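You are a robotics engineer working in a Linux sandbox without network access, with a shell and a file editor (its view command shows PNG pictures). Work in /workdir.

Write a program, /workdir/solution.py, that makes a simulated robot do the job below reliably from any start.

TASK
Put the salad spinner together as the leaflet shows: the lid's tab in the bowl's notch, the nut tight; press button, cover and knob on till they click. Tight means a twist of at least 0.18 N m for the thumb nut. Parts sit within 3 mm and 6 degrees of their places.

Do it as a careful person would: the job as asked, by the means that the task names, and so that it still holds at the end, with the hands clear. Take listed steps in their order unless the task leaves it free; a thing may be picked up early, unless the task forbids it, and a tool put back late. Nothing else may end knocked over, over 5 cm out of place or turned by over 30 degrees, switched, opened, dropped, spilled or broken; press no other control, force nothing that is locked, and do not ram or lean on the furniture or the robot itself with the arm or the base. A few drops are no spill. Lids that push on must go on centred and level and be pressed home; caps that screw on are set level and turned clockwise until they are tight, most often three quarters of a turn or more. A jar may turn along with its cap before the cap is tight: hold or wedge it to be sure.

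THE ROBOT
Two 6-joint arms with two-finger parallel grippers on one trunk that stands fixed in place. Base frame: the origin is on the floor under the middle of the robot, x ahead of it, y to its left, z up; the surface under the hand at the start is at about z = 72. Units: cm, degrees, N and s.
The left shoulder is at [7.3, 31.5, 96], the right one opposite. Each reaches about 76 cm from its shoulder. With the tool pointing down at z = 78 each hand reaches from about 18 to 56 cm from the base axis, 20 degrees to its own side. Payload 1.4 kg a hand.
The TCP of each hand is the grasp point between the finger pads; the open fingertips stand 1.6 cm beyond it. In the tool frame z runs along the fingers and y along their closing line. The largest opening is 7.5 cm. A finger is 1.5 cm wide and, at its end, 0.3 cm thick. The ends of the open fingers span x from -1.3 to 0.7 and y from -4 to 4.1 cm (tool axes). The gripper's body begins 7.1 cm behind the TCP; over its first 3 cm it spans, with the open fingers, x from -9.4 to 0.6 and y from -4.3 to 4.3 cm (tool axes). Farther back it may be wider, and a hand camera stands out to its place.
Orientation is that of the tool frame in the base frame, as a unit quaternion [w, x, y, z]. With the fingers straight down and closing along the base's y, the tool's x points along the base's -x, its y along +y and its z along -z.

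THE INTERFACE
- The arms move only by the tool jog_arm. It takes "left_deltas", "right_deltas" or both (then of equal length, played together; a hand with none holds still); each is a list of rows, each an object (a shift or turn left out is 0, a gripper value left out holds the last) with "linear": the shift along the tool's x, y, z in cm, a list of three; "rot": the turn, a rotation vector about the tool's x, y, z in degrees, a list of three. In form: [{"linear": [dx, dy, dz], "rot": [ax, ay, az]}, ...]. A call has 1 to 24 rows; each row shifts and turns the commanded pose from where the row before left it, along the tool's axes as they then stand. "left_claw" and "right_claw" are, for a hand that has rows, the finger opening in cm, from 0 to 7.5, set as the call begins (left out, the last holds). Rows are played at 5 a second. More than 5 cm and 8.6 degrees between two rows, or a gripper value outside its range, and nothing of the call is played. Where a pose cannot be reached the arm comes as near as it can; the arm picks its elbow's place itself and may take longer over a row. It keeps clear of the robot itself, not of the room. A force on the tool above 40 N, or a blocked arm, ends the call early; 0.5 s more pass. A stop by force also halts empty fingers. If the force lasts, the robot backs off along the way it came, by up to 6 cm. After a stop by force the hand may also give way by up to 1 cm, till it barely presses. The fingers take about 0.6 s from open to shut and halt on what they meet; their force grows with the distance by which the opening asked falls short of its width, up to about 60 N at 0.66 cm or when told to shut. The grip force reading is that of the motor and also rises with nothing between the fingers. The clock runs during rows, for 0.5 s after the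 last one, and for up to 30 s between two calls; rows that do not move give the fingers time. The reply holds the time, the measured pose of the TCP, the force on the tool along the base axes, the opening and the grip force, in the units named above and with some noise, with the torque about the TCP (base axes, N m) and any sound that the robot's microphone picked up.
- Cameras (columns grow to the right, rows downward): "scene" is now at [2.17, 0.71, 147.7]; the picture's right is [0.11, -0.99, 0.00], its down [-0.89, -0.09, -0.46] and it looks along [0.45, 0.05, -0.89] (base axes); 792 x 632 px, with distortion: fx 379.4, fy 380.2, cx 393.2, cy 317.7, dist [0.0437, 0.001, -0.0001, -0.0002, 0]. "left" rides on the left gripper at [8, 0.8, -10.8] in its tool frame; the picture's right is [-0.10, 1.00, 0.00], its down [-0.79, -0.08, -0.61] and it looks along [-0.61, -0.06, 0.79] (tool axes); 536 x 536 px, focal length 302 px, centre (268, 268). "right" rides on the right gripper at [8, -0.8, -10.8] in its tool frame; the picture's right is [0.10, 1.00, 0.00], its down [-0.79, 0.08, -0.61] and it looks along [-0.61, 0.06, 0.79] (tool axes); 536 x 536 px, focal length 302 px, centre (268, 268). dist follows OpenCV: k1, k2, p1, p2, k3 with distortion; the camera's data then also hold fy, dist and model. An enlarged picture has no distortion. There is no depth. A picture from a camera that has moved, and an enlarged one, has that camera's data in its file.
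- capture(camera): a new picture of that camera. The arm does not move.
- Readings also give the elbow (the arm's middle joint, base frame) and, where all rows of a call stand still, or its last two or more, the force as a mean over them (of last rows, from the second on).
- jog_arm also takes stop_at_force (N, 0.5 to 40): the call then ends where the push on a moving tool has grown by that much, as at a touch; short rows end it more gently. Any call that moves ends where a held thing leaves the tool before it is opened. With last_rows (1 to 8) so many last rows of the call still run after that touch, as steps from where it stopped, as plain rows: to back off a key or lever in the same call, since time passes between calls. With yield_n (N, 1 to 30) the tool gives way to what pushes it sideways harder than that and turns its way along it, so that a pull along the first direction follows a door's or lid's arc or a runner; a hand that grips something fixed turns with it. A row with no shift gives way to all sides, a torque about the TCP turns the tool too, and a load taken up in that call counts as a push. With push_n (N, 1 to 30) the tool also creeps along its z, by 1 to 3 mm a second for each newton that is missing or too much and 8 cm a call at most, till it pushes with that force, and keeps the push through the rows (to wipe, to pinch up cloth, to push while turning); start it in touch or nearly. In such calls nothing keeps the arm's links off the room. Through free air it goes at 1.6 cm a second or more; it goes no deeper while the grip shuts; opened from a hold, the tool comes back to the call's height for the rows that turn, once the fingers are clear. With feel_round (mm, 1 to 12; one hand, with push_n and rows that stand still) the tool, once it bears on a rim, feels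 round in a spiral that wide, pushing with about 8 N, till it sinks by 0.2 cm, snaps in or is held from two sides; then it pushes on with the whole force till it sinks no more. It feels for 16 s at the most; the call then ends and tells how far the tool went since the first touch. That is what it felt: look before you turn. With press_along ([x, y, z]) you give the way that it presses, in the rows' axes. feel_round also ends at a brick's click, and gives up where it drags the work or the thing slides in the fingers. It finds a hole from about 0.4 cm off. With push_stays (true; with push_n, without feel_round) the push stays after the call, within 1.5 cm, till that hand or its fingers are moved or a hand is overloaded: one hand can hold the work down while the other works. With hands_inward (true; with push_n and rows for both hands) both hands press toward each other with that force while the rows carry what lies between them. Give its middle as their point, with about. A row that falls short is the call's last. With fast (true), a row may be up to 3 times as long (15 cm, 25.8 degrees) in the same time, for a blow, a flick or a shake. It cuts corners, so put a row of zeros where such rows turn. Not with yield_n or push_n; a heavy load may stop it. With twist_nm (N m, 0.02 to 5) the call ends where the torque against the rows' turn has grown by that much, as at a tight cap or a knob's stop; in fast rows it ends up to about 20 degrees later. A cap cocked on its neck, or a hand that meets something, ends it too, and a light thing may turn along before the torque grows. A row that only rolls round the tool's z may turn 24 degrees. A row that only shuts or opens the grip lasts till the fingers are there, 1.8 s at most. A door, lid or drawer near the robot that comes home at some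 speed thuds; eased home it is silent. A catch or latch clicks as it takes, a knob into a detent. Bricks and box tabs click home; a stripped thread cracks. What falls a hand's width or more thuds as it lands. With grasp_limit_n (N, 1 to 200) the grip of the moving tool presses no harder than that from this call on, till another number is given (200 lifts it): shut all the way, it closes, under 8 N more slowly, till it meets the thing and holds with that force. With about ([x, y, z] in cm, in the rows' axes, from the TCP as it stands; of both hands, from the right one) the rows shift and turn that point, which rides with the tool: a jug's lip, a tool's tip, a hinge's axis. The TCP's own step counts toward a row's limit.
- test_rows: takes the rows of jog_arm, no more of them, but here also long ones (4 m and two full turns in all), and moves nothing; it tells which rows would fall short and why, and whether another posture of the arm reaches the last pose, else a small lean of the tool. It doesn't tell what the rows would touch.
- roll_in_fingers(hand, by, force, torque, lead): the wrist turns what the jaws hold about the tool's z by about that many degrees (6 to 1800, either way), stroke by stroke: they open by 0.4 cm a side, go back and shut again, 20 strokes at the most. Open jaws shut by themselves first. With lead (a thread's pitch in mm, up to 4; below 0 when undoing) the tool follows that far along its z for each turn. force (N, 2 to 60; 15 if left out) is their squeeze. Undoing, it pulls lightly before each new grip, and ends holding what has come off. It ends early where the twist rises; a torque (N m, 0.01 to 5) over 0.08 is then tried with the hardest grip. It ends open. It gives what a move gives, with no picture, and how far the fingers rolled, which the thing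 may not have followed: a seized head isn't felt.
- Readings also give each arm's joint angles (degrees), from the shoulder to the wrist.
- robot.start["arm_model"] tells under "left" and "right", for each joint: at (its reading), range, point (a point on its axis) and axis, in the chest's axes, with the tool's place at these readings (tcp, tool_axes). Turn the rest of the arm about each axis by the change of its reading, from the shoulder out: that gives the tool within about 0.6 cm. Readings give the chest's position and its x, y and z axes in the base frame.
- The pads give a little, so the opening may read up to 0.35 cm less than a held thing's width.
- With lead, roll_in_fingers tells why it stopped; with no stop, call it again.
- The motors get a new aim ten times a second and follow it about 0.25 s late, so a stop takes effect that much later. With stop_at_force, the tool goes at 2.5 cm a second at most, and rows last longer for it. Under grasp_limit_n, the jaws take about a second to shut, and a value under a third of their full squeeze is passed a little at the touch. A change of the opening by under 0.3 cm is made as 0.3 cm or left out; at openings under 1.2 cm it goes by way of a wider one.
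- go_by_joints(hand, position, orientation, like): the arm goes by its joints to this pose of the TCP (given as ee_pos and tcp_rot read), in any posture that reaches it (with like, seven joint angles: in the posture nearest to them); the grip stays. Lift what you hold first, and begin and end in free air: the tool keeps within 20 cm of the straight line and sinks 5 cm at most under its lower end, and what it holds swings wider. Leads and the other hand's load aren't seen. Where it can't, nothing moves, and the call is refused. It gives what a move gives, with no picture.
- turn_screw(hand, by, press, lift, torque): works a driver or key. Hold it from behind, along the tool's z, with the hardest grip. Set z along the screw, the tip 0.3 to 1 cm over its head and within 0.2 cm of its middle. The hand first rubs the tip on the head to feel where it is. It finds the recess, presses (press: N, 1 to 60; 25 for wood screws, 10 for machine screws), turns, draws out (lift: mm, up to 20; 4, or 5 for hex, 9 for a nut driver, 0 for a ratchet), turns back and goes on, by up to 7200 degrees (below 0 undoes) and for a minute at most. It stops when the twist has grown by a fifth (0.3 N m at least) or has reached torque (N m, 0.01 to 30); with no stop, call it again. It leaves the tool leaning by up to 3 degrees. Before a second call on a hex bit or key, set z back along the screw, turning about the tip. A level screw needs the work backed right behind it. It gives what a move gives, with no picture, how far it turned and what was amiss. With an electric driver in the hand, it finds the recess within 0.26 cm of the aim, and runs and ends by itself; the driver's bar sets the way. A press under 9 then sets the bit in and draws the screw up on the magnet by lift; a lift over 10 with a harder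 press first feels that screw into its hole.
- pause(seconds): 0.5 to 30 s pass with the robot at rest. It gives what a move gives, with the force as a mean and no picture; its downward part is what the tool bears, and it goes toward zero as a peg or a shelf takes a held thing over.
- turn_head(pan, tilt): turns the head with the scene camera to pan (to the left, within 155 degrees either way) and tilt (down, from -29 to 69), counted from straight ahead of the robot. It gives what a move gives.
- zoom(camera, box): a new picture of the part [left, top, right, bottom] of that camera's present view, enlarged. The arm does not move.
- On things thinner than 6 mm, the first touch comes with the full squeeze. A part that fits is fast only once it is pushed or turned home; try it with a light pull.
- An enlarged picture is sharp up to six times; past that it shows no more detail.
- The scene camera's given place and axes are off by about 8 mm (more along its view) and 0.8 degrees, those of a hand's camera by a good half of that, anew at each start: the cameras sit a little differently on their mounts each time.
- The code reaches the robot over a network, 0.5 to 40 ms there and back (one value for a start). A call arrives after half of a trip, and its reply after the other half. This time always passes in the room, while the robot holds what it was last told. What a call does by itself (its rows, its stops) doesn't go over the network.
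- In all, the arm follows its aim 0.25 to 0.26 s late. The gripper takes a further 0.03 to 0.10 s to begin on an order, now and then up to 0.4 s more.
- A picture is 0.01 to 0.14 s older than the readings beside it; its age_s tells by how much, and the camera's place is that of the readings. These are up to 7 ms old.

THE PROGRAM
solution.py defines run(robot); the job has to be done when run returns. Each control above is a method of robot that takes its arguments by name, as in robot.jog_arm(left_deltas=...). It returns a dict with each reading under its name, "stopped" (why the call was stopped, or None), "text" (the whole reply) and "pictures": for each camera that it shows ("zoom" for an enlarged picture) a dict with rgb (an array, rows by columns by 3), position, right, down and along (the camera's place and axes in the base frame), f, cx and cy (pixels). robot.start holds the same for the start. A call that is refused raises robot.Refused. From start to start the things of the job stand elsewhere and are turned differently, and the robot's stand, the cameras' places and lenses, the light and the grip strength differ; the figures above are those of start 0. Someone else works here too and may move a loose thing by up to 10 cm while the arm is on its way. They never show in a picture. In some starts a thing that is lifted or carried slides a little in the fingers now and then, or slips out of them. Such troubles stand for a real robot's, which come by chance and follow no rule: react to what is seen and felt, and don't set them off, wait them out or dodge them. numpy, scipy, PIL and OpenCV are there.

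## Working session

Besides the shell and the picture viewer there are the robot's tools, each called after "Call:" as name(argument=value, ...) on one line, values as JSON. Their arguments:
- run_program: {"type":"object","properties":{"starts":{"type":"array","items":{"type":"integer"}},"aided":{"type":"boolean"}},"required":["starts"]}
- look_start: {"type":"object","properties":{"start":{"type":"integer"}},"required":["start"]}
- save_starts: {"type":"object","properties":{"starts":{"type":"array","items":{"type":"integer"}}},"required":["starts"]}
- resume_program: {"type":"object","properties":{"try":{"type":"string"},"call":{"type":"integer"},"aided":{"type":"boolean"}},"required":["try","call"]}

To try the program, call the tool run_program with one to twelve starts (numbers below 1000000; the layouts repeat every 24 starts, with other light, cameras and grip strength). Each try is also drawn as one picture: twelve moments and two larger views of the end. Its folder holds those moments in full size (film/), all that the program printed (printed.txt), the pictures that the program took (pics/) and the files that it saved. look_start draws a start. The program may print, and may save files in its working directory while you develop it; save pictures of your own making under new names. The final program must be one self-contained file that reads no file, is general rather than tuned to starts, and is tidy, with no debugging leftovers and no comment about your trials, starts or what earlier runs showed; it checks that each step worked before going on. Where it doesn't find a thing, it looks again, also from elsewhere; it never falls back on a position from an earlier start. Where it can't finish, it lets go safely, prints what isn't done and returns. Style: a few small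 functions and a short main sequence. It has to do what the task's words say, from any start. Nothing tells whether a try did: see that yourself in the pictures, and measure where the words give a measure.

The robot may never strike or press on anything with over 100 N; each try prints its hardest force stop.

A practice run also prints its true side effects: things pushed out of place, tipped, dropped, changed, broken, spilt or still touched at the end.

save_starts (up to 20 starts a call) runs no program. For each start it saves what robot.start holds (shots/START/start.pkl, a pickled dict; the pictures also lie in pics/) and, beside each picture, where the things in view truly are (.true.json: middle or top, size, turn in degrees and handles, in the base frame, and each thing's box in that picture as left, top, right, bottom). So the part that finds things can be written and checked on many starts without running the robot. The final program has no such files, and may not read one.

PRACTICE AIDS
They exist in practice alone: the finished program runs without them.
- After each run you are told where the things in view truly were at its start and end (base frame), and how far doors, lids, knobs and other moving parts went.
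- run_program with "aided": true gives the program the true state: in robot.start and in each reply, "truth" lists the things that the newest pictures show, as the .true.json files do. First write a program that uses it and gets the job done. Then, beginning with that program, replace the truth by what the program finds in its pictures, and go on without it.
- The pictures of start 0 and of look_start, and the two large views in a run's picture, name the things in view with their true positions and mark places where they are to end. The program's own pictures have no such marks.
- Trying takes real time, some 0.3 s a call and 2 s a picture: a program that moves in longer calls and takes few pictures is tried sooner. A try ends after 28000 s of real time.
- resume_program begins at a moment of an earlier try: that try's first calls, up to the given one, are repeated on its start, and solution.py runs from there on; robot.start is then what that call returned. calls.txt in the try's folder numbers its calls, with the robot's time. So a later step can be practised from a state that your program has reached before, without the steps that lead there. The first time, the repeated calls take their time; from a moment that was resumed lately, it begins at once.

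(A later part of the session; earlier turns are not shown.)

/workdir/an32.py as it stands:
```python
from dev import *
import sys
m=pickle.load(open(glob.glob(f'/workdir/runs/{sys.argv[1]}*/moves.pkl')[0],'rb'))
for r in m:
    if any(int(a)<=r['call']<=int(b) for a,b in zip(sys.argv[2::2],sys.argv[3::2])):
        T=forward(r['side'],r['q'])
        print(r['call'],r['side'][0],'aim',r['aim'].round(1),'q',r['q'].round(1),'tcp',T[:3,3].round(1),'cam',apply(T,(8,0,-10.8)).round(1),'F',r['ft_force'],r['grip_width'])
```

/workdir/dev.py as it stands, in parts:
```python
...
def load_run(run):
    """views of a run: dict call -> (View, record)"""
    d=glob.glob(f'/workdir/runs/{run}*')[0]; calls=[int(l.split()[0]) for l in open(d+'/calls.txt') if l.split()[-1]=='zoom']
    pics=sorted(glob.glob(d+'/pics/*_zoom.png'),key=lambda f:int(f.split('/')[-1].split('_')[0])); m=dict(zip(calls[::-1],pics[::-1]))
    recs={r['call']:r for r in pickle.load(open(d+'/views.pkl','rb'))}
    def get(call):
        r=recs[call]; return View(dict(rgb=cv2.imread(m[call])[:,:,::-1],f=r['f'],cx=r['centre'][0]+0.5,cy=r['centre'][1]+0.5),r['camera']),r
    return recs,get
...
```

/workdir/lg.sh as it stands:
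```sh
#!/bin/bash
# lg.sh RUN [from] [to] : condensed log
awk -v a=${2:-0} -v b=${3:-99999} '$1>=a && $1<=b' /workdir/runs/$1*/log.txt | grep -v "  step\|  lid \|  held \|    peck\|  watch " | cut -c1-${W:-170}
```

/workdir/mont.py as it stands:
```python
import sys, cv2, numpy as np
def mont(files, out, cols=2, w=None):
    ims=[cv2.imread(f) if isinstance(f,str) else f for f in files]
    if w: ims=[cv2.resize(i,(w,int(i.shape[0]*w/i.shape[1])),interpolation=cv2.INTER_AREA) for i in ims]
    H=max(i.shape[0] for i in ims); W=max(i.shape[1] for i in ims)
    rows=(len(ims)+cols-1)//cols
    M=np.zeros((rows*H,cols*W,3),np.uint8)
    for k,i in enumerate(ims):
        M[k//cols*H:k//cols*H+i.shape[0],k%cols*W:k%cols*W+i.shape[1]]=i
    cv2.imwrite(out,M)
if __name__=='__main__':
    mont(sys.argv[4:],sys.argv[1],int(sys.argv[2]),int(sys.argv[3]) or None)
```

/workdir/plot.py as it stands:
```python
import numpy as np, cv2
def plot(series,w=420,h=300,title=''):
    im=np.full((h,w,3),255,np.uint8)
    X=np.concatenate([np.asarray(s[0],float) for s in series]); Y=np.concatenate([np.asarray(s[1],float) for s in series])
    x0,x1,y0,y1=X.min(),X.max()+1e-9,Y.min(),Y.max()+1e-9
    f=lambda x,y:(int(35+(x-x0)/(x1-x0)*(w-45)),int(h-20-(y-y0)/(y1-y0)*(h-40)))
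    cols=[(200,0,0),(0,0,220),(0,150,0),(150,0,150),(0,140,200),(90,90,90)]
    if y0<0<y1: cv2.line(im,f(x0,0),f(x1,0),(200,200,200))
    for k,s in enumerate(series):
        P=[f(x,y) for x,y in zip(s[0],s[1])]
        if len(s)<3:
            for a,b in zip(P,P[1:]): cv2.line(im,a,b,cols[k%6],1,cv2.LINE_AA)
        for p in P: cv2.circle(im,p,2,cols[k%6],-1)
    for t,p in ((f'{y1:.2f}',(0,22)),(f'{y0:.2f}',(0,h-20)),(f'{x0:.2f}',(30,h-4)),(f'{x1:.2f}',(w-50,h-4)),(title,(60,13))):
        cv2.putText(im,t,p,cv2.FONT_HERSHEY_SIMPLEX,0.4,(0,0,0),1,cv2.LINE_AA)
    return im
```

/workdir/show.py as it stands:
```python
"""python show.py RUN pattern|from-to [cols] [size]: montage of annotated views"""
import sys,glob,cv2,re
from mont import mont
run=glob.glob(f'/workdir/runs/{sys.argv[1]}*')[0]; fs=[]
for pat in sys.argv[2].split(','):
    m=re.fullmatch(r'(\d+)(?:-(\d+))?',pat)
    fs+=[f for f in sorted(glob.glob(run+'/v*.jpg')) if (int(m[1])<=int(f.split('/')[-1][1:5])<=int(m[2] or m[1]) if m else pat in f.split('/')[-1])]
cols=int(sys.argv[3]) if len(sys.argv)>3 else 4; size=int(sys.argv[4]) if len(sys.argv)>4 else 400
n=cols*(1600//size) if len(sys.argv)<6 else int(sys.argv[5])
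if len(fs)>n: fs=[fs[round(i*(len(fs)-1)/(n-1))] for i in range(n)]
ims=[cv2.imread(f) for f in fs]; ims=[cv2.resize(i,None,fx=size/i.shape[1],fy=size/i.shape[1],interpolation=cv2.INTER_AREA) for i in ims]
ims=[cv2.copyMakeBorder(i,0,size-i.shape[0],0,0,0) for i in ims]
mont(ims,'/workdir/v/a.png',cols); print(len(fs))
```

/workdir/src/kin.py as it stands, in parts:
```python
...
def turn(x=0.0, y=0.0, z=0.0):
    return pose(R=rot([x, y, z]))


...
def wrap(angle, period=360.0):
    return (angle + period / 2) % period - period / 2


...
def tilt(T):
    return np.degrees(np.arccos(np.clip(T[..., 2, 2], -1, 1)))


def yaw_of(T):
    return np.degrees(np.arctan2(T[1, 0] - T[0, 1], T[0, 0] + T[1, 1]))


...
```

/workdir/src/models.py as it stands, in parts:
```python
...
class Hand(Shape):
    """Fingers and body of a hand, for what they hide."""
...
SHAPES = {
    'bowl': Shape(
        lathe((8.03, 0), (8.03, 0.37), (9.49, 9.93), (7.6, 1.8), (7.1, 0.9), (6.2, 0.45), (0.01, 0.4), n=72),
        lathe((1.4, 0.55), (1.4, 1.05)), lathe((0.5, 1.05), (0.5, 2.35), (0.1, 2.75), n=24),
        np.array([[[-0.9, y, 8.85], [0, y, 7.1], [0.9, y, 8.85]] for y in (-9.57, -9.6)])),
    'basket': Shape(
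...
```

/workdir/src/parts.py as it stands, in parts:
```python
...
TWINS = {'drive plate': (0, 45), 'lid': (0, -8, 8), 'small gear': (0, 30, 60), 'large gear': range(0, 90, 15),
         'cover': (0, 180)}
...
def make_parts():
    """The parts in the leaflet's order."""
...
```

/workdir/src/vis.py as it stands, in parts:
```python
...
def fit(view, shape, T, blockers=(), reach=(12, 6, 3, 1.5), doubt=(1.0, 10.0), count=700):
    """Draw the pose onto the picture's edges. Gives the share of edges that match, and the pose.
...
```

```bash
cd /workdir; cat runs/059_start68/printed.txt | tail; W=200 ./lg.sh 059_start68 816 1300 | grep -v "     at \|  nut \|truth" | head -90
```

```text
real time 1364 s, cpu 53 s, calls 1223
 817    0   track lid 0.82 [-0.01  0.02 -0.    0.18 -0.06  0.33]
 817    0   crank 0.87 (59.18 -10.00 86.25 t14.0 y-97.7) [ 0.09  0.47 14.03]
 832  909   touched [-0.36  0.09 -0.34 -0.29 -0.56  1.11]
 833  909   hold 5 [-3.4, 0.7, 7.7] [-0.11  0.19 -0.19 -0.08 -0.92  1.36]
 834  910   hold 10 [-3.9, 1.6, 13.7] [ 0.01  0.23 -0.05 -0.04 -1.09  1.49]
 835  911   hold 15 [-2.2, -0.3, 18.0] [-0.06  0.2   0.08 -0.1  -0.98  1.53]
1101 1357    REPLY jog_arm ['stopped in row 21 (right hand): the torque grew by the amount asked; the commanded pose is now the measured one']
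1103 1358      turn -5.40 2.49 M 0.00
1104 1359      turn -7.40 2.49 M 0.32
1105 1360      turn -11.00 2.49 M 0.39
1106 1360      turn -14.70 2.49 M 0.50
1119 1381   track lid 0.83 [-0.31 -0.29 -0.01  0.   -0.1  -4.61]
1119 1381   crank 0.89 (58.73 -10.21 85.79 t0.4 y-95.4) [0.08 0.01 0.5 ]
1128 1403 == checkpoint tight real 1277 cpu 31
1129 1403   track lid 0.82 [-0.01  0.   -0.   -0.   -0.05 -0.01]
1129 1403   crank 0.89 (58.73 -10.21 85.77 t0.2 y-95.4) [0.1  0.01 0.26]
1130 1403   refind knob 0.91 (54.83 36.83 73.86 t87.1 y-91.3)
1130 1403   swivel False 0 0 (59.47 -6.81 82.33 t0.0 y-90.0)
1131 1403   plan knob left to (34.30 0.70 72.99 t10.0 y-45.0) cost 4.44 q [ -9.58  73.32 -33.1  -34.11  35.58 -83.4 ] [ -43.32   33.92   37.79 -105.88   -1.97   -0.88] grip [-0.87  0.    2.19]
1136 1421   sight knob 0.87 (55.87 36.87 73.69 t88.2 y-107.2) [ 0.79 -0.12  0.18  1.1  -0.21 -2.12]
1140 1425   sight knob 0.86 (56.16 36.62 73.68 t87.4 y-94.0) [ 0.29 -0.25 -0.01 -0.77  0.09 -0.27]
1145 1428   sight knob 0.89 (56.07 36.81 73.70 t87.0 y-99.6) [-0.09  0.19  0.02 -0.44  0.07  0.34]
1147 1430   at grip [ 0.02 -0.1   0.05 -0.15  0.1   0.48]
1149 1434   gripped 2.29 want 2.40 [-0.01 -0.11  0.01 -0.26  0.24  0.48]
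1152 1435 == checkpoint held knob real 1300 cpu 41
1162 1449   laid (34.56 0.51 71.85 t9.4 y-44.6) lowest 71.67
1170 1461   track lid 0.83 [-0.    0.   -0.   -0.01 -0.05 -0.01]
1170 1461   crank 0.89 (58.71 -10.20 85.80 t0.3 y-95.4) [0.08 0.02 0.4 ]
1171 1461   refind knob 0.89 (34.45 0.28 71.95 t0.2 y-44.4)
1171 1461   swivel False 0 0 (59.47 -6.81 82.33 t0.0 y-90.0)
1171 1461   plan knob right home cost 0.03 q [ 48.58  34.25  31.13 -97.82  -1.64  -2.5 ] [ 16.93  42.29 -21.43 -53.13  -3.95  -6.22] grip [-0.   -0.55  2.55]
1176 1476   sight knob 0.84 (34.31 0.54 72.33 t0.7 y-41.7) [ 0.05  0.26 -0.07  0.52  0.18 -0.  ]
1180 1480   sight knob 0.85 (34.28 0.60 72.44 t0.7 y-39.8) [-0.03  0.07  0.11  0.02 -0.1  -0.  ]
1183 1482   sight knob 0.88 (34.38 0.57 72.44 t0.5 y-42.2) [ 0.1  -0.03  0.   -0.09 -0.23 -0.  ]
1187 1486   at grip [ 0.03 -0.04 -0.07  0.35 -0.72 -0.59]
1189 1489   gripped 2.32 want 2.40 [-0.   -0.03 -0.09  0.31 -0.62 -0.48]
1192 1490 == checkpoint held knob real 1333 cpu 48
1195 1496   mate 0.76 [ 0.   -0.04  0.03 -0.28  0.33 -0.81]
1198 1499   align [ 0.1   0.05  0.53 -0.64 -0.78  0.15]
1200 1500   align [ 0.06 -0.05  0.08 -0.9   0.    0.45]
1206 1504   PECK knob 1.70 to [ 0.03 -0.06  0.59 -0.9  -0.44  0.6 ]
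1209 1506   down [ 0.09 -0.03  0.21 -0.69 -0.33  0.53]
1209 1506 == checkpoint down knob real 1350 cpu 51
1210 1508   press 3 [-2.2, 0.4, 4.4] [0.0, -0.03, -0.01] dq [ 0.05  0.22  0.07  0.06  0.02 -0.01]
1211 1508   press 6 [1.7, 0.7, 9.6] [0.01, 0.01, 0.0] dq [ 0.07  0.34  0.06  0.04  0.02 -0.01]
1212 1509   press 9 [2.8, 0.6, 11.8] [0.04, 0.02, 0.0] dq [ 0.03  0.42  0.17 -0.04  0.11 -0.  ]
1213 1510   press 12 [-0.8, -0.1, 13.8] [0.06, -0.08, 0.01] dq [ 0.05  0.49  0.28  0.18  0.11 -0.  ]
1214 1510   press 15 [0.1, 0.3, 14.4] [0.04, -0.05, -0.06] dq [ 0.07  0.59  0.29  0.3   0.12 -0.01]
1215 1511    REPLY go_by_joints ['heard: snap']
1215 1511   press 18 [-0.1, 0.2, 18.0] [0.07, -0.06, 0.0] dq [ 0.09  0.7   0.56  0.25  0.2  -0.  ]
1221 1516   INSPECT knob 0.83 (58.33 -15.64 86.58 t0.5 y-80.6) [0.28 0.16 0.02] yaw -0.38
1223 1523 == checkpoint knob real 1364 cpu 53
```

View /workdir/runs/059_start68/film.png

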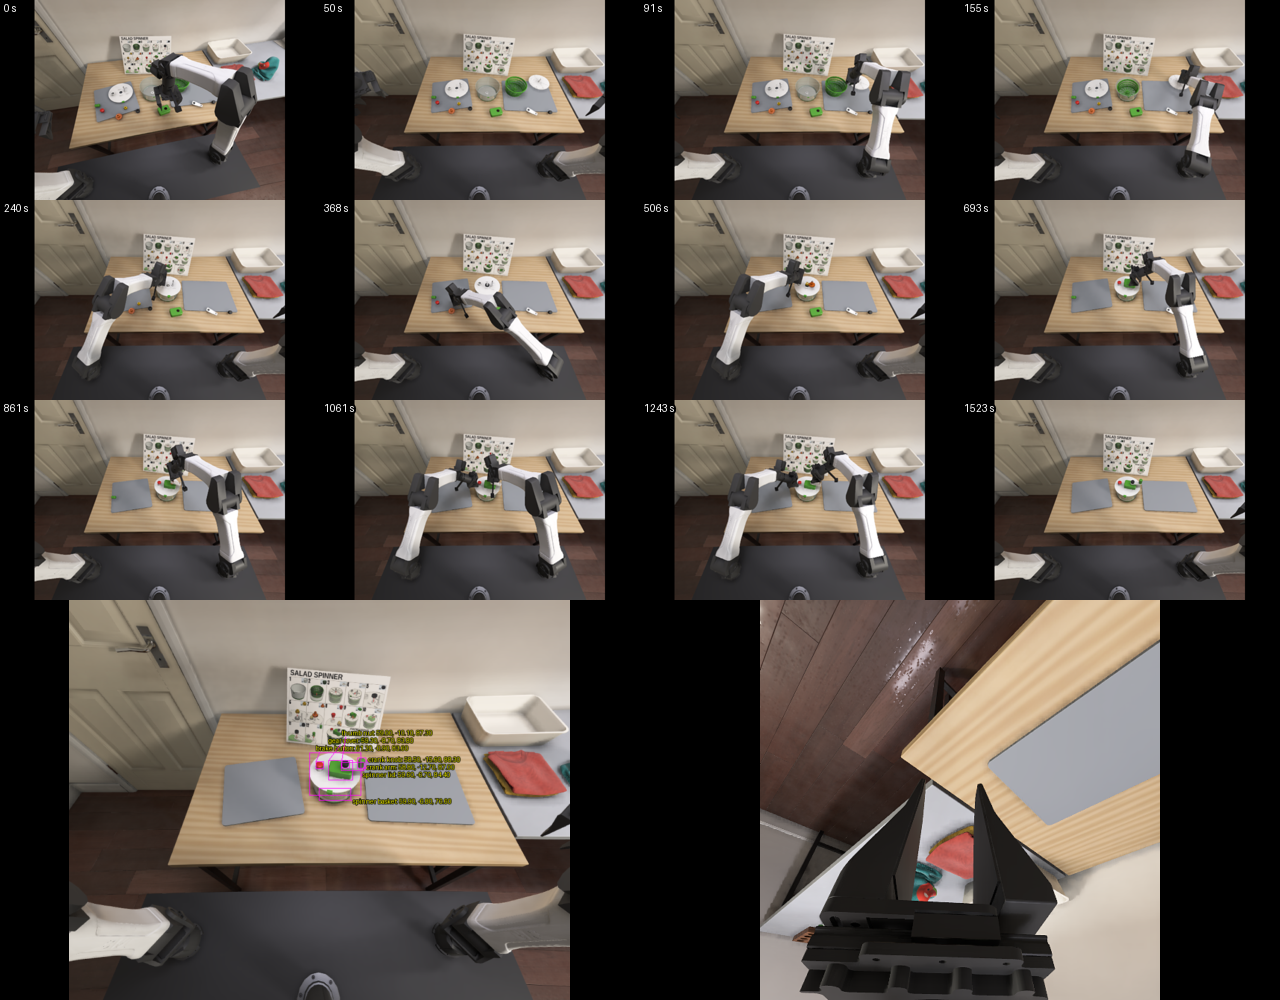

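```bash
cd /workdir; for r in 058_start107 058_start116 058_start108; do echo == $r; grep -B6 -A0 "MISHAP" runs/$r/log.txt | grep -v "  step\|press" | grep -A0 "sight\|MISHAP\|plan\|refind\|gripped\|at grip\|INSPECT" | cut -c1-190; done
```

```text
== 058_start107
 126  151   sight drive plate 0.73 (64.51 -46.45 73.45 t0.7 y17.5) [-0.78 -0.29 -0.39 -0.57  0.39 -1.08]
 130  156   sight drive plate 0.72 (64.49 -46.46 73.46 t0.9 y17.4) [-0.02 -0.01  0.01 -0.25 -0.02 -0.12]
 134  159   sight drive plate 0.76 (64.42 -46.58 73.47 t0.8 y62.5) [ -0.07  -0.11   0.02  -0.21  -0.74 -44.94]
 134  159   MISHAP drive plate it lies otherwise than it seemed
--
 139  168   refind drive plate 0.78 (65.25 -46.13 73.89 t0.1 y-26.4)
 139  168   plan drive plate right home cost 0.04 q [-14.72  62.76 -27.73 -74.39  -4.8   -9.78] [ 29.88  44.64  -9.85 -74.64   2.58   0.74] grip [-0.66  0.    2.29]
 143  178   sight drive plate 0.72 (64.44 -46.46 73.48 t1.3 y17.5) [-0.81 -0.33 -0.41 -1.31  0.07 43.92]
 143  178   MISHAP drive plate it lies otherwise than it seemed
== 058_start116
 346  370   INSPECT bush 0.81 (61.04 -5.68 82.07 t11.7 y-33.8) [ 0.26  0.39 11.65] yaw 0.40
 346  370   MISHAP bush it does not sit right
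--
 413  449   INSPECT bush 0.30 (60.81 -5.86 82.02 t1.3 y-101.0) [0.13 0.34 1.29] yaw -0.07
 413  449   MISHAP bush it does not sit right
--
 659  727   MISHAP button the left arm stopped (left hand): the arm was blocked (hand on something outside); the commanded pose is now the measured one
--
 723  799   MISHAP button the left arm stopped (left hand): the arm was blocked (hand on something outside); the commanded pose is now the measured one
--
 836  945   sight cover 0.88 (35.85 0.43 71.99 t0.6 y-135.6) [-0.37  0.13 -0.42  0.22  0.52 -1.11]
 840  948   sight cover 0.88 (35.83 0.64 72.23 t0.6 y-135.7) [-0.01  0.21  0.24  0.3  -0.22 -0.07]
 844  951   sight cover 0.64 (36.09 0.64 72.28 t1.2 y44.2) [  0.26  -0.     0.05   2.38  -0.3  179.89]
 844  951   MISHAP cover it lies otherwise than it seemed
--
 849  960   refind cover 0.87 (36.37 0.30 72.06 t0.0 y45.5)
--
 850  960   plan cover left to (36.00 25.50 72.80 t0.0 y-135.0) cost 8.92 q [-56.8   58.1  -12.31 -35.53  17.77 -77.07] [  3.38  48.86   6.04 -34.14 -14.94  39.73] grip [-0.68  0.    2.78]
 855  974   sight cover 0.94 (36.28 0.73 71.73 t1.0 y-136.2) [  0.06   0.43  -0.68   1.49  -0.38 178.32]
 855  974   MISHAP cover it lies otherwise than it seemed
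--
1101 1237   INSPECT nut 0.84 (60.58 -9.30 87.33 t0.3 y20.7) [0.17 0.08 0.3 ] yaw 0.38
--
1110 1262   MISHAP nut the lid is out of sight
--
1115 1274   MISHAP clearing the left arm stopped in row 24 (left hand): the arm was blocked; the commanded pose is now the measured one
--
1123 1291   MISHAP nut the lid is out of sight
--
1128 1302   MISHAP clearing the left arm stopped in row 24 (left hand): the arm was blocked; the commanded pose is now the measured one
--
1136 1320   MISHAP nut the lid is out of sight
--
1141 1331   MISHAP clearing the left arm stopped in row 24 (left hand): the arm was blocked; the commanded pose is now the measured one
--
1149 1347   MISHAP nut the lid is out of sight
--
1154 1358   MISHAP clearing the left arm stopped in row 24 (left hand): the arm was blocked; the commanded pose is now the measured one
--
1162 1374   MISHAP nut the lid is out of sight
--
1167 1385   MISHAP clearing the left arm stopped in row 24 (left hand): the arm was blocked; the commanded pose is now the measured one
--
1175 1402   MISHAP nut the lid is out of sight
--
1180 1414   MISHAP clearing the left arm stopped in row 24 (left hand): the arm was blocked; the commanded pose is now the measured one
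--
1188 1431   MISHAP nut the lid is out of sight
--
1193 1442   MISHAP clearing the left arm stopped in row 24 (left hand): the arm was blocked; the commanded pose is now the measured one
--
1201 1459   MISHAP nut the lid is out of sight
--
1214 1487   MISHAP nut the lid is out of sight
--
1219 1497   MISHAP clearing the left arm stopped in row 24 (left hand): the arm was blocked; the commanded pose is now the measured one
--
1227 1515   MISHAP nut the lid is out of sight
--
1232 1526   MISHAP clearing the left arm stopped in row 24 (left hand): the arm was blocked; the commanded pose is now the measured one
== 058_start108
 337  403   sight small gear 0.82 (31.71 -6.14 73.64 t112.6 y-104.9) [-0.04 -0.03  0.04 -0.11 -0.04  0.07]
 340  406   at grip [ 0.13 -0.01  0.06  0.33 -0.63  0.34]
 342  409   gripped 2.45 want 1.76 [ 0.08 -0.01  0.05  0.33 -0.59  0.35]
 342  409   MISHAP small gear the fingers missed it
--
 368  446   at grip [-0.03  0.02 -0.03  0.62 -0.54 -0.07]
 370  449   gripped 2.48 want 1.76 [-0.07 -0.01 -0.05  0.54 -0.43 -0.13]
 370  449   MISHAP small gear the fingers missed it
--
 728  892   sight crank 0.93 (33.61 1.36 72.18 t0.5 y-150.3) [ 0.09  0.09  0.01  0.08 -0.12  0.2 ]
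 729  893   at grip [-0.11  0.   -0.03  0.3  -0.34  0.32]
 731  896   gripped 0.65 want 0.80 [-0.2   0.01 -0.11  0.31 -0.12  0.34]
--
 734  898   MISHAP crank the left arm cannot reach there
--
1167 1585   at grip [ 0.13  0.03  0.1   0.39 -0.85 -0.56]
1169 1589   gripped 2.25 want 2.40 [ 0.13 -0.02  0.09  0.3  -0.84 -0.69]
--
1175 1599   MISHAP knob the left arm stopped (left hand): the held thing left the tool; the commanded pose is now the measured one
```

```bash
cd /workdir && cat src/survey.py; W=220 ./lg.sh 058_start108 690 800 | head -50
```

```text
# ---------------------------------------------------------------- finding the parts

def likeness(view, colour):
    """Which pixels of the view have this colour."""
    hsv = cv2.cvtColor(view.smooth / 255, cv2.COLOR_RGB2HSV) * [0.5, 255, 1]
    hsv[..., 0] = (hsv[..., 0] + 20) % 180 - 20
    hsv[..., 2] /= np.median(hsv[..., 2])
    if colour == 'black':
        hsv[..., 1] *= np.minimum(2 * hsv[..., 2], 1)
    if colour in ('yellow', 'orange'):
        # Only their strength tells these from wood, so a pale picture is strengthened.
        hsv[..., 1] *= 100 / np.clip(np.percentile(hsv[..., 1], 80), 80, 100)
    low, high = np.transpose(COLOURS[colour])
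    return ((hsv > low) & (hsv < high)).all(2)


def silhouette(view, shape, T):
    mask = np.zeros(view.rgb.shape[:2], np.uint8)
    for corners in np.clip(view.project(apply(T, shape.triangles))[0], -3000, 3000).round().astype(np.int32):
        cv2.fillConvexPoly(mask, corners, 1)
    return mask


def blobs(view, part, known):
    """Places on the table with a patch of the part's colour and size, likeliest first."""
    if part.name == 'bowl':
        guesses = [pose([x, y, TABLE]) for x in (40, 52, 64) for y in range(-48, 49, 12)]
        fits = search(view, part.shape, guesses, 7, keep=8, doubt=(1.0, 0.5))
        return [view.seen_at(apply(T, part.shape.middle), TABLE + part.shape.middle[2]) for _, T in fits]
    if part.colour == 'white':
        mask = view.smooth.min(2) / np.median(view.smooth.max(2))
    else:
        mask = likeness(view, part.colour).astype(np.float32)
    for other in known:
        if other.colour == part.colour:
            mask[cv2.dilate(silhouette(view, other.shape, other.pose), np.ones((5, 5))) > 0] = np.median(mask)
    core, around, height = part.blob
    x, y = np.mgrid[15:90:0.3, -78:78:0.3]
    grid = np.dstack([x, y, np.full_like(x, TABLE + height)])
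    uv = view.project(grid)[0].astype(np.float32)
    plan = cv2.GaussianBlur(cv2.remap(mask, uv[..., 0], uv[..., 1], cv2.INTER_LINEAR), (0, 0), core / 0.6)
    ring = [np.roll(plan, shift, (0, 1)) for shift in circle(around / 0.3, 12).round().astype(int)]
    response = (plan - np.sort(ring, axis=0)[-3]) * (x > 23) * (x < (78 if part.big else 71))
    peaks = (response >= cv2.dilate(response, np.ones((int(around * 4) | 1,) * 2))) & (response > 0.08)
    return grid[peaks][np.argsort(-response[peaks])]


def resting(part, attitude, x, y, floor):
    """The part's pose, so turned, with its middle over (x, y) and its lowest point on the floor."""
    points, middle = apply(attitude, part.shape.points), apply(attitude, part.shape.middle)
    return pose([x - middle[0], y - middle[1], floor - points[:, 2].min()]) @ attitude


def grounded(view, part, T, floor):
    """A small part's distance is told better by the table under it than by its size."""
    ray = unit(apply(T, part.shape.middle) - view.eye)
    return T if part.big else pose(ray * (floor - apply(T, part.shape.points)[:, 2].min()) / ray[2]) @ T


def overlap(view, part, T, liking, blockers):
    """How well the part's colour fills its silhouette and ends with it; 1 where colour tells nothing."""
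    if part.big or part.colour == 'white':
        return 1.0
    inside = silhouette(view, part.shape, T)
    width = int(0.25 * view.f / view.project(T[:3, 3])[1]) + 2
    around = cv2.dilate(inside, np.ones((2 * width + 1,) * 2)) > 0
    for body, place in blockers:
        if isinstance(body, Hand):
            around &= silhouette(view, body, place) == 0
    inside, liking = (inside > 0) & around, liking & around
    return min(1.0, 0.25 + (inside & liking).sum() / max(1, (inside | liking).sum()))


def polish(view, shape, T, blockers, doubt):
    """Fit afresh from poses close by, since edges that lie close together are easily mistaken."""
    best = fit(view, shape, T, blockers, (3, 1.8), doubt)
    for _ in range(3):
        score, T = best
        pivot = apply(T, shape.middle)
        depth = view.project(pivot)[1]
        size = min(0.03 * shape.radius + 0.04, 8 * depth / view.f)
        ray = unit(pivot - view.eye) * min(depth / shape.radius, 3 * doubt[0] / size)
        axes = np.array([*view.camera[:3, :2].T, ray])
        shifts = np.r_[axes, -axes, 2 * axes[2:], -2 * axes[2:]] * size
        turns = np.r_[axes[:2], -axes[:2]] * min(np.degrees(1.5 * size / shape.radius), doubt[len(doubt) // 2])
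        for step in np.r_[np.c_[shifts, 0 * shifts], np.c_[0 * turns, turns]]:
            best = max(best, fit(view, shape, nudged(T, step, pivot), blockers, (4, 2.5, 1.8), doubt, 400), key=first)
        if best[0] < score + 0.02:
            break
    return best


def match(view, part, guesses, slack, doubt, blockers=(), twins=True):
    """The best fit near any of the guesses, as (score, pose); edges and colour both count."""
    liking = None if part.big else likeness(view, part.colour)
    fits = search(view, part.shape, guesses, slack, liking, blockers, 5 if part.big else 10, doubt)
    if not fits:
        return 0.0, guesses[0]
    T = max(fits, key=lambda item: item[0] * overlap(view, part, item[1], liking, blockers) * part.odds(item[1]))[1]
    if part.name == 'bowl':
        T = mark_turn(view, T)
    score, T = polish(view, part.shape, T, blockers, doubt)
    if twins and part.name in TWINS:
        twins = [T @ turn(z=a) for a in TWINS[part.name]]
        score, T = max((fit(view, part.shape, P, blockers, (6, 3, 1.8), doubt, 1500) for P in twins), key=first)
    return score * max(overlap(view, part, T, liking, blockers), 0.8), T


def mark_turn(view, T):
    """Turn the bowl's pose so that its mark lies on the green triangle under the notch, if that shows."""
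    x, z = np.mgrid[-1.4:1.41:0.1, 6.5:8.6:0.25].reshape(2, -1)
    inside = np.clip(((z - 7.1) * 0.9 / 1.75 - abs(x)) / 0.3 + 0.5, 0, 1)
    spins, lifts = np.mgrid[-180:180:0.2, -0.75:0.8:0.25].reshape(2, -1, 1)
    angles = np.radians(spins) + x / 9.6
    points = apply(T, np.dstack([9.6 * np.sin(angles), -9.6 * np.cos(angles), z + lifts]))
    uv = view.project(points)[0].astype(np.float32)
    green = cv2.remap(likeness(view, 'green').astype(np.float32), uv[..., 0], uv[..., 1], cv2.INTER_LINEAR)
    response = green @ (inside / inside.sum() - 1.5 * (1 - inside) / (1 - inside).sum())
    return T @ turn(z=spins[response.argmax(), 0]) if response.max() > 0.55 else T


def locate(view, part, spot, floors, doubt):
    """Fit the part, however it lies on one of the floors, to the patch of colour at the spot."""
    guesses = []
    for floor in floors:
        for attitude in part.attitudes():
            level = apply(resting(part, attitude, 0, 0, floor), part.shape.middle)[2]
            guesses.append(resting(part, attitude, *view.seen_at(spot, level)[:2], floor))
    return match(view, part, guesses, min(4.0, 0.8 + 0.7 * part.shape.radius), doubt)
 691  838   sight crank 0.84 (41.18 -44.04 72.80 t0.4 y80.0) [-0.05 -0.    0.01 -0.22  0.07  0.01]
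 692  839   at grip [-0.04 -0.02  0.06 -0.15 -0.67  0.28]
 694  842   gripped 0.65 want 0.80 [-0.09  0.   -0.01 -0.25 -0.54  0.48]
 697  844 == checkpoint held crank real 1081 cpu 171
 707  860   laid (33.73 1.80 72.12 t0.7 y-150.1) lowest 72.10
 715  872   track lid 0.78 [ 0.   -0.    0.   -0.15 -0.04 -0.1 ]
 716  872   refind crank 0.91 (33.85 1.69 72.18 t0.3 y-150.8)
 716  872   swivel False 0 0 (56.01 7.57 82.27 t0.0 y-90.0)
 716  872   plan crank left home cost 1.19 q [-47.97  28.73  41.44 -99.85 -23.77 -36.11] [-32.79  47.17 -26.99 -57.35   0.45   2.62] grip [ 5.17 -0.57  2.79]
 721  884   sight crank 0.93 (33.69 1.41 72.16 t0.5 y-150.4) [-0.08 -0.28 -0.25 -0.22  0.13  0.41]
 725  889   sight crank 0.92 (33.53 1.27 72.17 t0.6 y-150.5) [-0.16 -0.13  0.01 -0.01  0.05 -0.1 ]
 728  892   sight crank 0.93 (33.61 1.36 72.18 t0.5 y-150.3) [ 0.09  0.09  0.01  0.08 -0.12  0.2 ]
 729  893   at grip [-0.11  0.   -0.03  0.3  -0.34  0.32]
 731  896   gripped 0.65 want 0.80 [-0.2   0.01 -0.11  0.31 -0.12  0.34]
 734  898 == checkpoint held crank real 1118 cpu 175
 734  898   MISHAP crank the left arm cannot reach there
 743  908   laid (33.85 1.09 72.07 t0.7 y-150.3) lowest 72.05
 751  920   track lid 0.78 [-0.   -0.    0.    0.01 -0.03  0.13]
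 752  920   refind crank 0.91 (34.15 1.30 72.22 t0.4 y-151.4)
 752  920   swivel False 0 0 (56.01 7.57 82.27 t0.0 y-90.0)
 752  920   plan crank left home cost 1.91 q [-47.83  29.38  40.1  -98.88 -24.24 -36.82] [-32.8   47.22 -27.08 -57.3    0.53   2.72] grip [ 5.17 -0.57  2.79]
 757  932   sight crank 0.94 (33.97 0.96 72.15 t0.5 y-151.0) [-0.1  -0.34 -0.26 -0.09  0.01  0.43]
 761  937   sight crank 0.94 (33.84 0.90 72.16 t0.5 y-151.0) [-0.13 -0.06  0.01  0.01  0.02 -0.  ]
 765  940   sight crank 0.92 (33.95 1.01 72.17 t0.4 y-150.9) [ 0.11  0.1   0.01  0.04 -0.01  0.1 ]
 766  941   at grip [-0.09  0.05 -0.05  0.32 -0.25  0.23]
 768  945   gripped 0.67 want 0.80 [-0.14  0.09 -0.11  0.3  -0.12  0.29]
 771  946 == checkpoint held crank real 1148 cpu 179
 777  955   align [-0.01  0.06 -0.01  0.36  0.09  0.41]
 782  959   PECK crank 2.05 to [-0.2   0.06  1.18  0.26 -0.26  0.4 ]
 784  960   align [ 0.   -0.   -0.    0.02  0.02  0.22]
 788  962   PECK crank 0.90 to [ 0.   -0.07  0.27 -0.06  0.08  0.16]
 793  966   down [ 0.14 -0.07  0.05  0.17  0.07  0.18]
 793  966 == checkpoint down crank real 1169 cpu 182
 798  970   INSPECT crank 0.81 (56.07 4.06 86.42 t17.5 y-90.5) [0.07 0.04 0.53] yaw 0.16
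```

```bash
cd /workdir && awk '$1>=731 && $1<=736' runs/058_start108/log.txt | cut -c1-220; awk '$1>=768 && $1<=776' runs/058_start108/log.txt | cut -c1-220; python an32.py 058_start108 731 736;  python show.py 058_start108 728-735 3 420
```

```text
 731  896   gripped 0.65 want 0.80 [-0.2   0.01 -0.11  0.31 -0.12  0.34]
 734  898   held 0.87 [ 0.48 -1.09 -0.25 -8.95 -0.79 -8.68] opening 0.67
 734  898 == checkpoint held crank real 1118 cpu 175
 734  898   MISHAP crank the left arm cannot reach there
 768  945   gripped 0.67 want 0.80 [-0.14  0.09 -0.11  0.3  -0.12  0.29]
 771  946   held 0.87 [ 0.03 -0.04  0.07 -0.18 -0.19  0.17] opening 0.67
 771  946 == checkpoint held crank real 1148 cpu 179
 774  953   lid 0.93 [-0.02  0.01 -0.08 -0.26 -0.11  1.06]
 775  954       step [ 0.    0.53  0.   -0.78  1.    1.67] went [-0.09  0.34  0.28 -1.14  1.1   1.5 ] lag [ 0.09  1.62 -0.28 -1.18  0.8   0.98]
 776  955       step [0.   0.89 0.   0.   0.43 0.  ] went [-0.    0.97  0.01 -0.17  0.5   0.2 ] lag [ 0.01  1.44 -0.01  0.09  0.78 -0.16]
731 l aim [ -48.4   29.3   40.4 -100.   -23.9  -35.3] q [ -48.4   29.5   40.6 -100.   -23.9  -35.3] tcp [27.7 -1.1 75.7] cam [27.7 11.8 79.4] F [0.5, -0.2, 0.4] 0.65
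732 l aim [-48.4  22.5  38.4 -92.5 -23.9 -35.3] q [-48.3  23.7  39.  -93.2 -23.9 -35.4] tcp [28.  -1.4 79. ] cam [28.  11.6 82.5] F [1.2, -0.2, -1.9] 0.67
733 l aim [-48.4  20.3  38.  -89.8 -23.9 -35.3] q [-48.3  21.9  38.8 -90.9 -23.9 -35.4] tcp [27.9 -1.2 79.8] cam [27.9 11.7 83.5] F [0.3, 0.5, -2.2] 0.67
735 l aim [-48.4  20.3  38.  -89.8 -23.9 -35.3] q [-48.3  21.8  38.7 -90.5 -23.9 -35.4] tcp [27.8 -1.2 79.9] cam [27.8 11.8 83.5] F [0.3, 0.2, -2.2] 0.67
736 l aim [-51.5  25.9  33.9 -85.7 -15.9 -27.7] q [-51.1  24.7  35.3 -87.1 -17.5 -29.3] tcp [27.5 -1.4 78.7] cam [26.5 11.1 83.7] F [-1.8, 3.1, 1.1] 0.67
2
```

View /workdir/v/a.png

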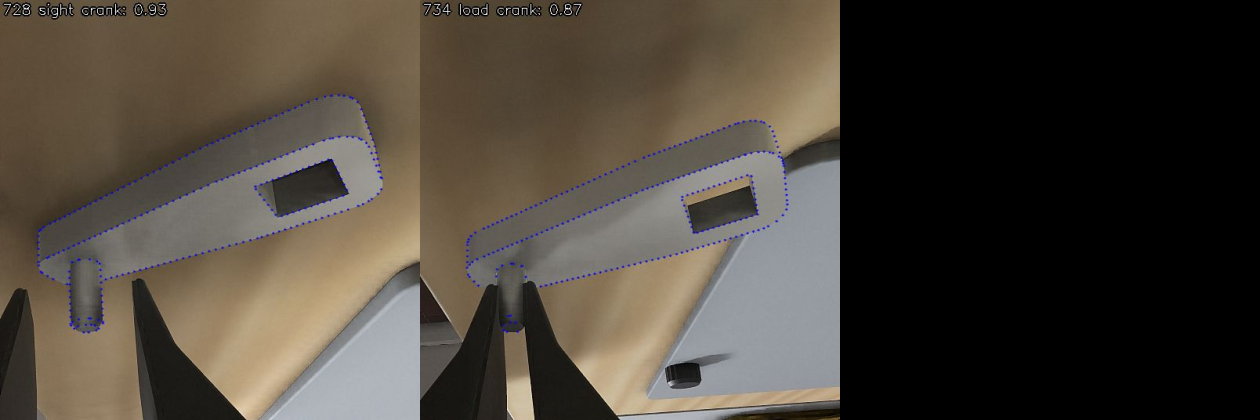

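```bash
cd /workdir && sed -n 1,124p src/debug.py | grep -n "def dbg_view" -A22; cat > an61.py <<'E'
from dev import *
import sys
parts=make_parts()
for run in sys.argv[1:]:
    recs,get=load_run(run)
    for call,r in sorted(recs.items()):
        lab=r.get('label') or r.get('name')
        if not lab.startswith('sight'): continue
        name=lab[6:].split(':')[0]
        if name not in TWINS or name=='lid': continue
        view,_=get(call); part=parts[name]; T=r['items'][0][1]
        hand=[b for b in r['blockers']]
        print(run,call,name,'dist %.1f'%np.linalg.norm(view.eye-T[:3,3]),'tilt %.0f'%tilt(T),'yaw %.0f'%wrap(yaw_of(T),part.period),np.array([fit(view,part.shape,T@turn(z=a),hand,(6,3,1.8),(0.3,8),1500)[0] for a in TWINS[name]]),flush=True)
E
python - <<'E'
from dev import *
recs,get=load_run('058_start107')
r=recs[134]; print({k:(type(v),) for k,v in r.items()}); print(r['items'][0][0] if 'items' in r else None, [type(b[0]) for b in r['blockers']])
E
```

```text
20:def dbg_view(name, view, items, blockers=(), only=True):
21-    if not only:
22-        return
23-    small = view.rgb[:, :, ::-1].copy()
24-    for n, (sh, T) in enumerate(items):
25-        P, _ = outline(view, sh, T, [x for m, x in enumerate(items) if m != n] + list(blockers), 350)
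26-        for u in view.project(apply(T, P))[0]:
27-            cv2.circle(small, (int(u[0] * 16), int(u[1] * 16)), 12, [(255, 0, 0), (255, 0, 255), (255, 255, 0), (0, 0, 255)][n % 4], -1, cv2.LINE_AA, 4)
28-    text = '%d %s' % (DBG['calls'], name)
29-    cv2.putText(small, text, (3, 18), 0, 0.6, (0, 0, 0), 3); cv2.putText(small, text, (3, 18), 0, 0.6, (255, 255, 255), 1)
30-    cv2.imwrite('v%04d_%s.jpg' % (DBG['calls'], name.split(':')[0].replace(' ', '_')), small, [1, 80])
31-    names = {id(s): n for n, s in SHAPES.items()}
32-    DBG['views'].append(dict(call=DBG['calls'], name=name, camera=view.camera, f=view.f, centre=view.centre, items=[(names.get(id(s)), T) for s, T in items],
33-                             blockers=[(names.get(id(s)), T) for s, T in blockers], arms=[(a.pose, a.opening, a.q) for a in DBG['job'].arms]))
34-
35-
36-def dbg_truth(*names):
37-    found = ['%s %s t%s y%s' % (t['name'].split()[-1], t['centre'], t.get('tilt'), t.get('yaw')) for t in DBG['robot'].last.get('truth', []) if any(n in t['name'] for n in names)]
38-    if found:
39-        dbg('   TRUTH', ' | '.join(found))
40-
41-
42-class DbgRobot:
{'call': (<class 'int'>,), 'name': (<class 'str'>,), 'camera': (<class 'numpy.ndarray'>,), 'f': (<class 'float'>,), 'centre': (<class 'numpy.ndarray'>,), 'items': (<class 'list'>,), 'blockers': (<class 'list'>,), 'arms': (<class 'list'>,)}
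drive plate [<class 'NoneType'>]
```

```bash
cd /workdir && cat > an61.py <<'E'
from dev import *
import sys
parts=make_parts()
for run in sys.argv[1:]:
    recs,get=load_run(run); last=-99; line=''
    for call,r in sorted(recs.items()):
        lab=r['name']
        if not lab.startswith('sight'): continue
        name=lab[6:].split(':')[0]
        if name not in TWINS or name=='lid': continue
        view,_=get(call); part=parts[name]; T=r['items'][0][1]
        a=min(r['arms'],key=lambda a:np.linalg.norm(a[0][:3,3]-view.eye))
        hand=[(Hand(a[1],0.08),a[0])]+[(SHAPES[n],P) for n,P in r['blockers'] if n]
        s=np.array([fit(view,part.shape,T@turn(z=k),hand,(6,3,1.8),(0.3,8),1500)[0] for k in TWINS[name]])
        if call>last+6: print(line); line='%s %d %s t%.0f: '%(run[:3]+run[9:],call,name,tilt(T))
        last=call
        line+=' | y%.0f %.2f %+.2f'%(wrap(yaw_of(T),part.period),s[0],s[0]-s[1:].max())
    print(line,flush=True)
E
(python an61.py 058_start100 058_start101 058_start105 058_start107 058_start108 058_start109 > /tmp/a1.txt & python an61.py 058_start112 058_start115 058_start116 058_start121 058_start43 058_start68 > /tmp/a2.txt; wait); cat /tmp/a1.txt /tmp/a2.txt | grep -v '^$' | sort -k3,4 -s
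```

```text
058116 799 cover t0:  | y-78 0.92 +0.08 | y-78 0.90 +0.08 | y-78 0.86 +0.08
05868 479 cover t0:  | y-78 0.83 +0.09 | y-78 0.84 +0.08 | y-78 0.82 +0.08
058100 492 cover t1:  | y-7 0.95 +0.12 | y-7 0.92 +0.11 | y-7 0.92 +0.11
058101 631 cover t1:  | y-52 0.92 +0.10 | y-52 0.87 +0.10 | y-52 0.90 +0.10
058105 465 cover t1:  | y-73 0.93 +0.11 | y-73 0.86 +0.11 | y-73 0.87 +0.10
058107 463 cover t1:  | y125 0.87 +0.08 | y125 0.84 +0.08 | y125 0.85 +0.08
058108 570 cover t1:  | y72 0.86 +0.10 | y72 0.84 +0.09 | y72 0.86 +0.10
058108 606 cover t1:  | y-29 0.89 +0.10 | y-29 0.90 +0.09 | y-29 0.93 +0.10
058109 471 cover t1:  | y-105 0.86 +0.08 | y-105 0.85 +0.08 | y-105 0.88 +0.07
058116 836 cover t1:  | y-136 0.88 +0.10 | y-136 0.88 +0.08 | y44 0.64 +0.02
058116 855 cover t1:  | y-136 0.94 +0.12
058116 866 cover t1:  | y-136 0.88 +0.10 | y-136 0.88 +0.08 | y-136 0.83 +0.09
05868 515 cover t1:  | y-135 0.85 +0.08 | y-135 0.86 +0.07 | y-135 0.80 +0.07
058121 440 cover t2:  | y-59 0.86 +0.09 | y-59 0.88 +0.09 | y-59 0.90 +0.08
058109 434 cover t6:  | y118 0.88 +0.10 | y118 0.89 +0.09 | y118 0.87 +0.08
058112 446 cover t8:  | y7 0.93 +0.09 | y7 0.91 +0.09 | y7 0.90 +0.11
058115 522 cover t8:  | y-107 0.91 +0.10 | y-107 0.91 +0.08 | y-107 0.92 +0.09
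05843 513 cover t8:  | y-107 0.89 +0.09 | y-107 0.88 +0.08 | y-107 0.85 +0.08
058100 123 drive plate t1:  | y42 0.76 +0.01 | y42 0.75 +0.01 | y42 0.78 +0.01
058101 123 drive plate t1:  | y15 0.79 +0.01 | y15 0.77 +0.00 | y15 0.77 +0.01
058105 126 drive plate t1:  | y-17 0.77 +0.01 | y-17 0.76 +0.01 | y-17 0.80 +0.01
058107 126 drive plate t1:  | y18 0.73 +0.01 | y17 0.72 +0.00 | y-28 0.76 +0.00
058107 143 drive plate t1:  | y18 0.72 +0.01
058107 151 drive plate t1:  | y17 0.68 +0.01 | y18 0.73 +0.00 | y17 0.77 -0.00
058108 123 drive plate t1:  | y-13 0.74 +0.01 | y-13 0.61 +0.00 | y-13 0.68 +0.01
058109 123 drive plate t1:  | y40 0.79 +0.02 | y40 0.79 +0.01 | y40 0.80 +0.01
058112 121 drive plate t1:  | y-3 0.73 +0.01 | y-3 0.76 +0.01 | y-3 0.76 +0.02
058115 119 drive plate t1:  | y0 0.83 +0.02 | y0 0.78 +0.01 | y0 0.78 +0.01
058116 143 drive plate t1:  | y-32 0.71 +0.01 | y-33 0.77 +0.01 | y-33 0.84 +0.01
058121 128 drive plate t1:  | y12 0.80 +0.01 | y12 0.81 +0.01 | y12 0.81 +0.01
05843 122 drive plate t1:  | y0 0.78 +0.01 | y0 0.77 +0.00 | y0 0.80 +0.01
05868 121 drive plate t1:  | y-32 0.72 +0.02 | y-32 0.82 +0.01 | y-32 0.83 +0.01
058100 382 large gear t1:  | y-11 0.77 +0.06 | y-11 0.79 +0.06 | y-11 0.80 +0.06
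058101 522 large gear t13:  | y-45 0.85 +0.08 | y-44 0.84 +0.07 | y-44 0.83 +0.07
058105 351 large gear t18:  | y-19 0.83 +0.08 | y-18 0.83 +0.08 | y-19 0.80 +0.06
058107 353 large gear t1:  | y2 0.80 +0.05 | y2 0.85 +0.06 | y2 0.84 +0.04
058108 464 large gear t1:  | y-3 0.81 +0.07 | y-3 0.81 +0.08 | y-3 0.79 +0.07
058109 331 large gear t13:  | y-13 0.74 +0.06 | y-13 0.77 +0.06 | y-13 0.77 +0.05
058112 330 large gear t1:  | y43 0.81 +0.07 | y43 0.81 +0.07 | y43 0.81 +0.06
058115 392 large gear t1:  | y43 0.81 +0.05 | y43 0.82 +0.05 | y43 0.80 +0.03
058116 561 large gear t12:  | y-2 0.78 +0.07 | y-2 0.77 +0.06 | y-2 0.79 +0.06
058121 336 large gear t3:  | y11 0.82 +0.07 | y11 0.81 +0.06 | y11 0.82 +0.06
05843 388 large gear t1:  | y42 0.81 +0.04 | y42 0.83 +0.05 | y42 0.84 +0.04
05868 372 large gear t12:  | y-2 0.74 +0.07 | y-2 0.75 +0.06 | y-2 0.78 +0.07
058100 338 small gear t1:  | y15 0.86 +0.07 | y15 0.87 +0.05 | y15 0.88 +0.05
058101 458 small gear t28:  | y25 0.86 +0.07 | y25 0.88 +0.06 | y24 0.88 +0.06
058105 307 small gear t27:  | y-34 0.83 +0.07 | y-34 0.88 +0.07 | y-34 0.89 +0.07
058107 308 small gear t0:  | y7 0.84 +0.07 | y7 0.87 +0.06 | y7 0.87 +0.05
058108 290 small gear t112:  | y22 0.90 +0.08 | y22 0.90 +0.07 | y22 0.90 +0.07
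058108 330 small gear t113:  | y-15 0.82 +0.05 | y-15 0.81 +0.06 | y-15 0.82 +0.06
058108 357 small gear t113:  | y-15 0.80 +0.05 | y-15 0.84 +0.07 | y-15 0.82 +0.07
058108 385 small gear t116:  | y-36 0.84 +0.06 | y-36 0.84 +0.06 | y-36 0.82 +0.07
058108 423 small gear t1:  | y1 0.84 +0.08 | y0 0.84 +0.07 | y1 0.83 +0.06
058109 284 small gear t0:  | y17 0.81 +0.07 | y17 0.83 +0.06 | y18 0.84 +0.05
058112 278 small gear t1:  | y8 0.81 +0.07 | y8 0.84 +0.07 | y8 0.84 +0.05
058115 346 small gear t1:  | y-43 0.83 +0.06 | y-43 0.85 +0.06 | y-43 0.84 +0.06
058116 501 small gear t1:  | y9 0.75 +0.07 | y9 0.79 +0.05 | y9 0.79 +0.06
058121 290 small gear t3:  | y2 0.85 +0.07 | y2 0.83 +0.07 | y2 0.85 +0.07
05843 346 small gear t0:  | y-44 0.86 +0.06 | y-44 0.87 +0.06 | y-44 0.84 +0.05
05868 321 small gear t1:  | y10 0.70 +0.06 | y10 0.75 +0.05 | y9 0.77 +0.05
```

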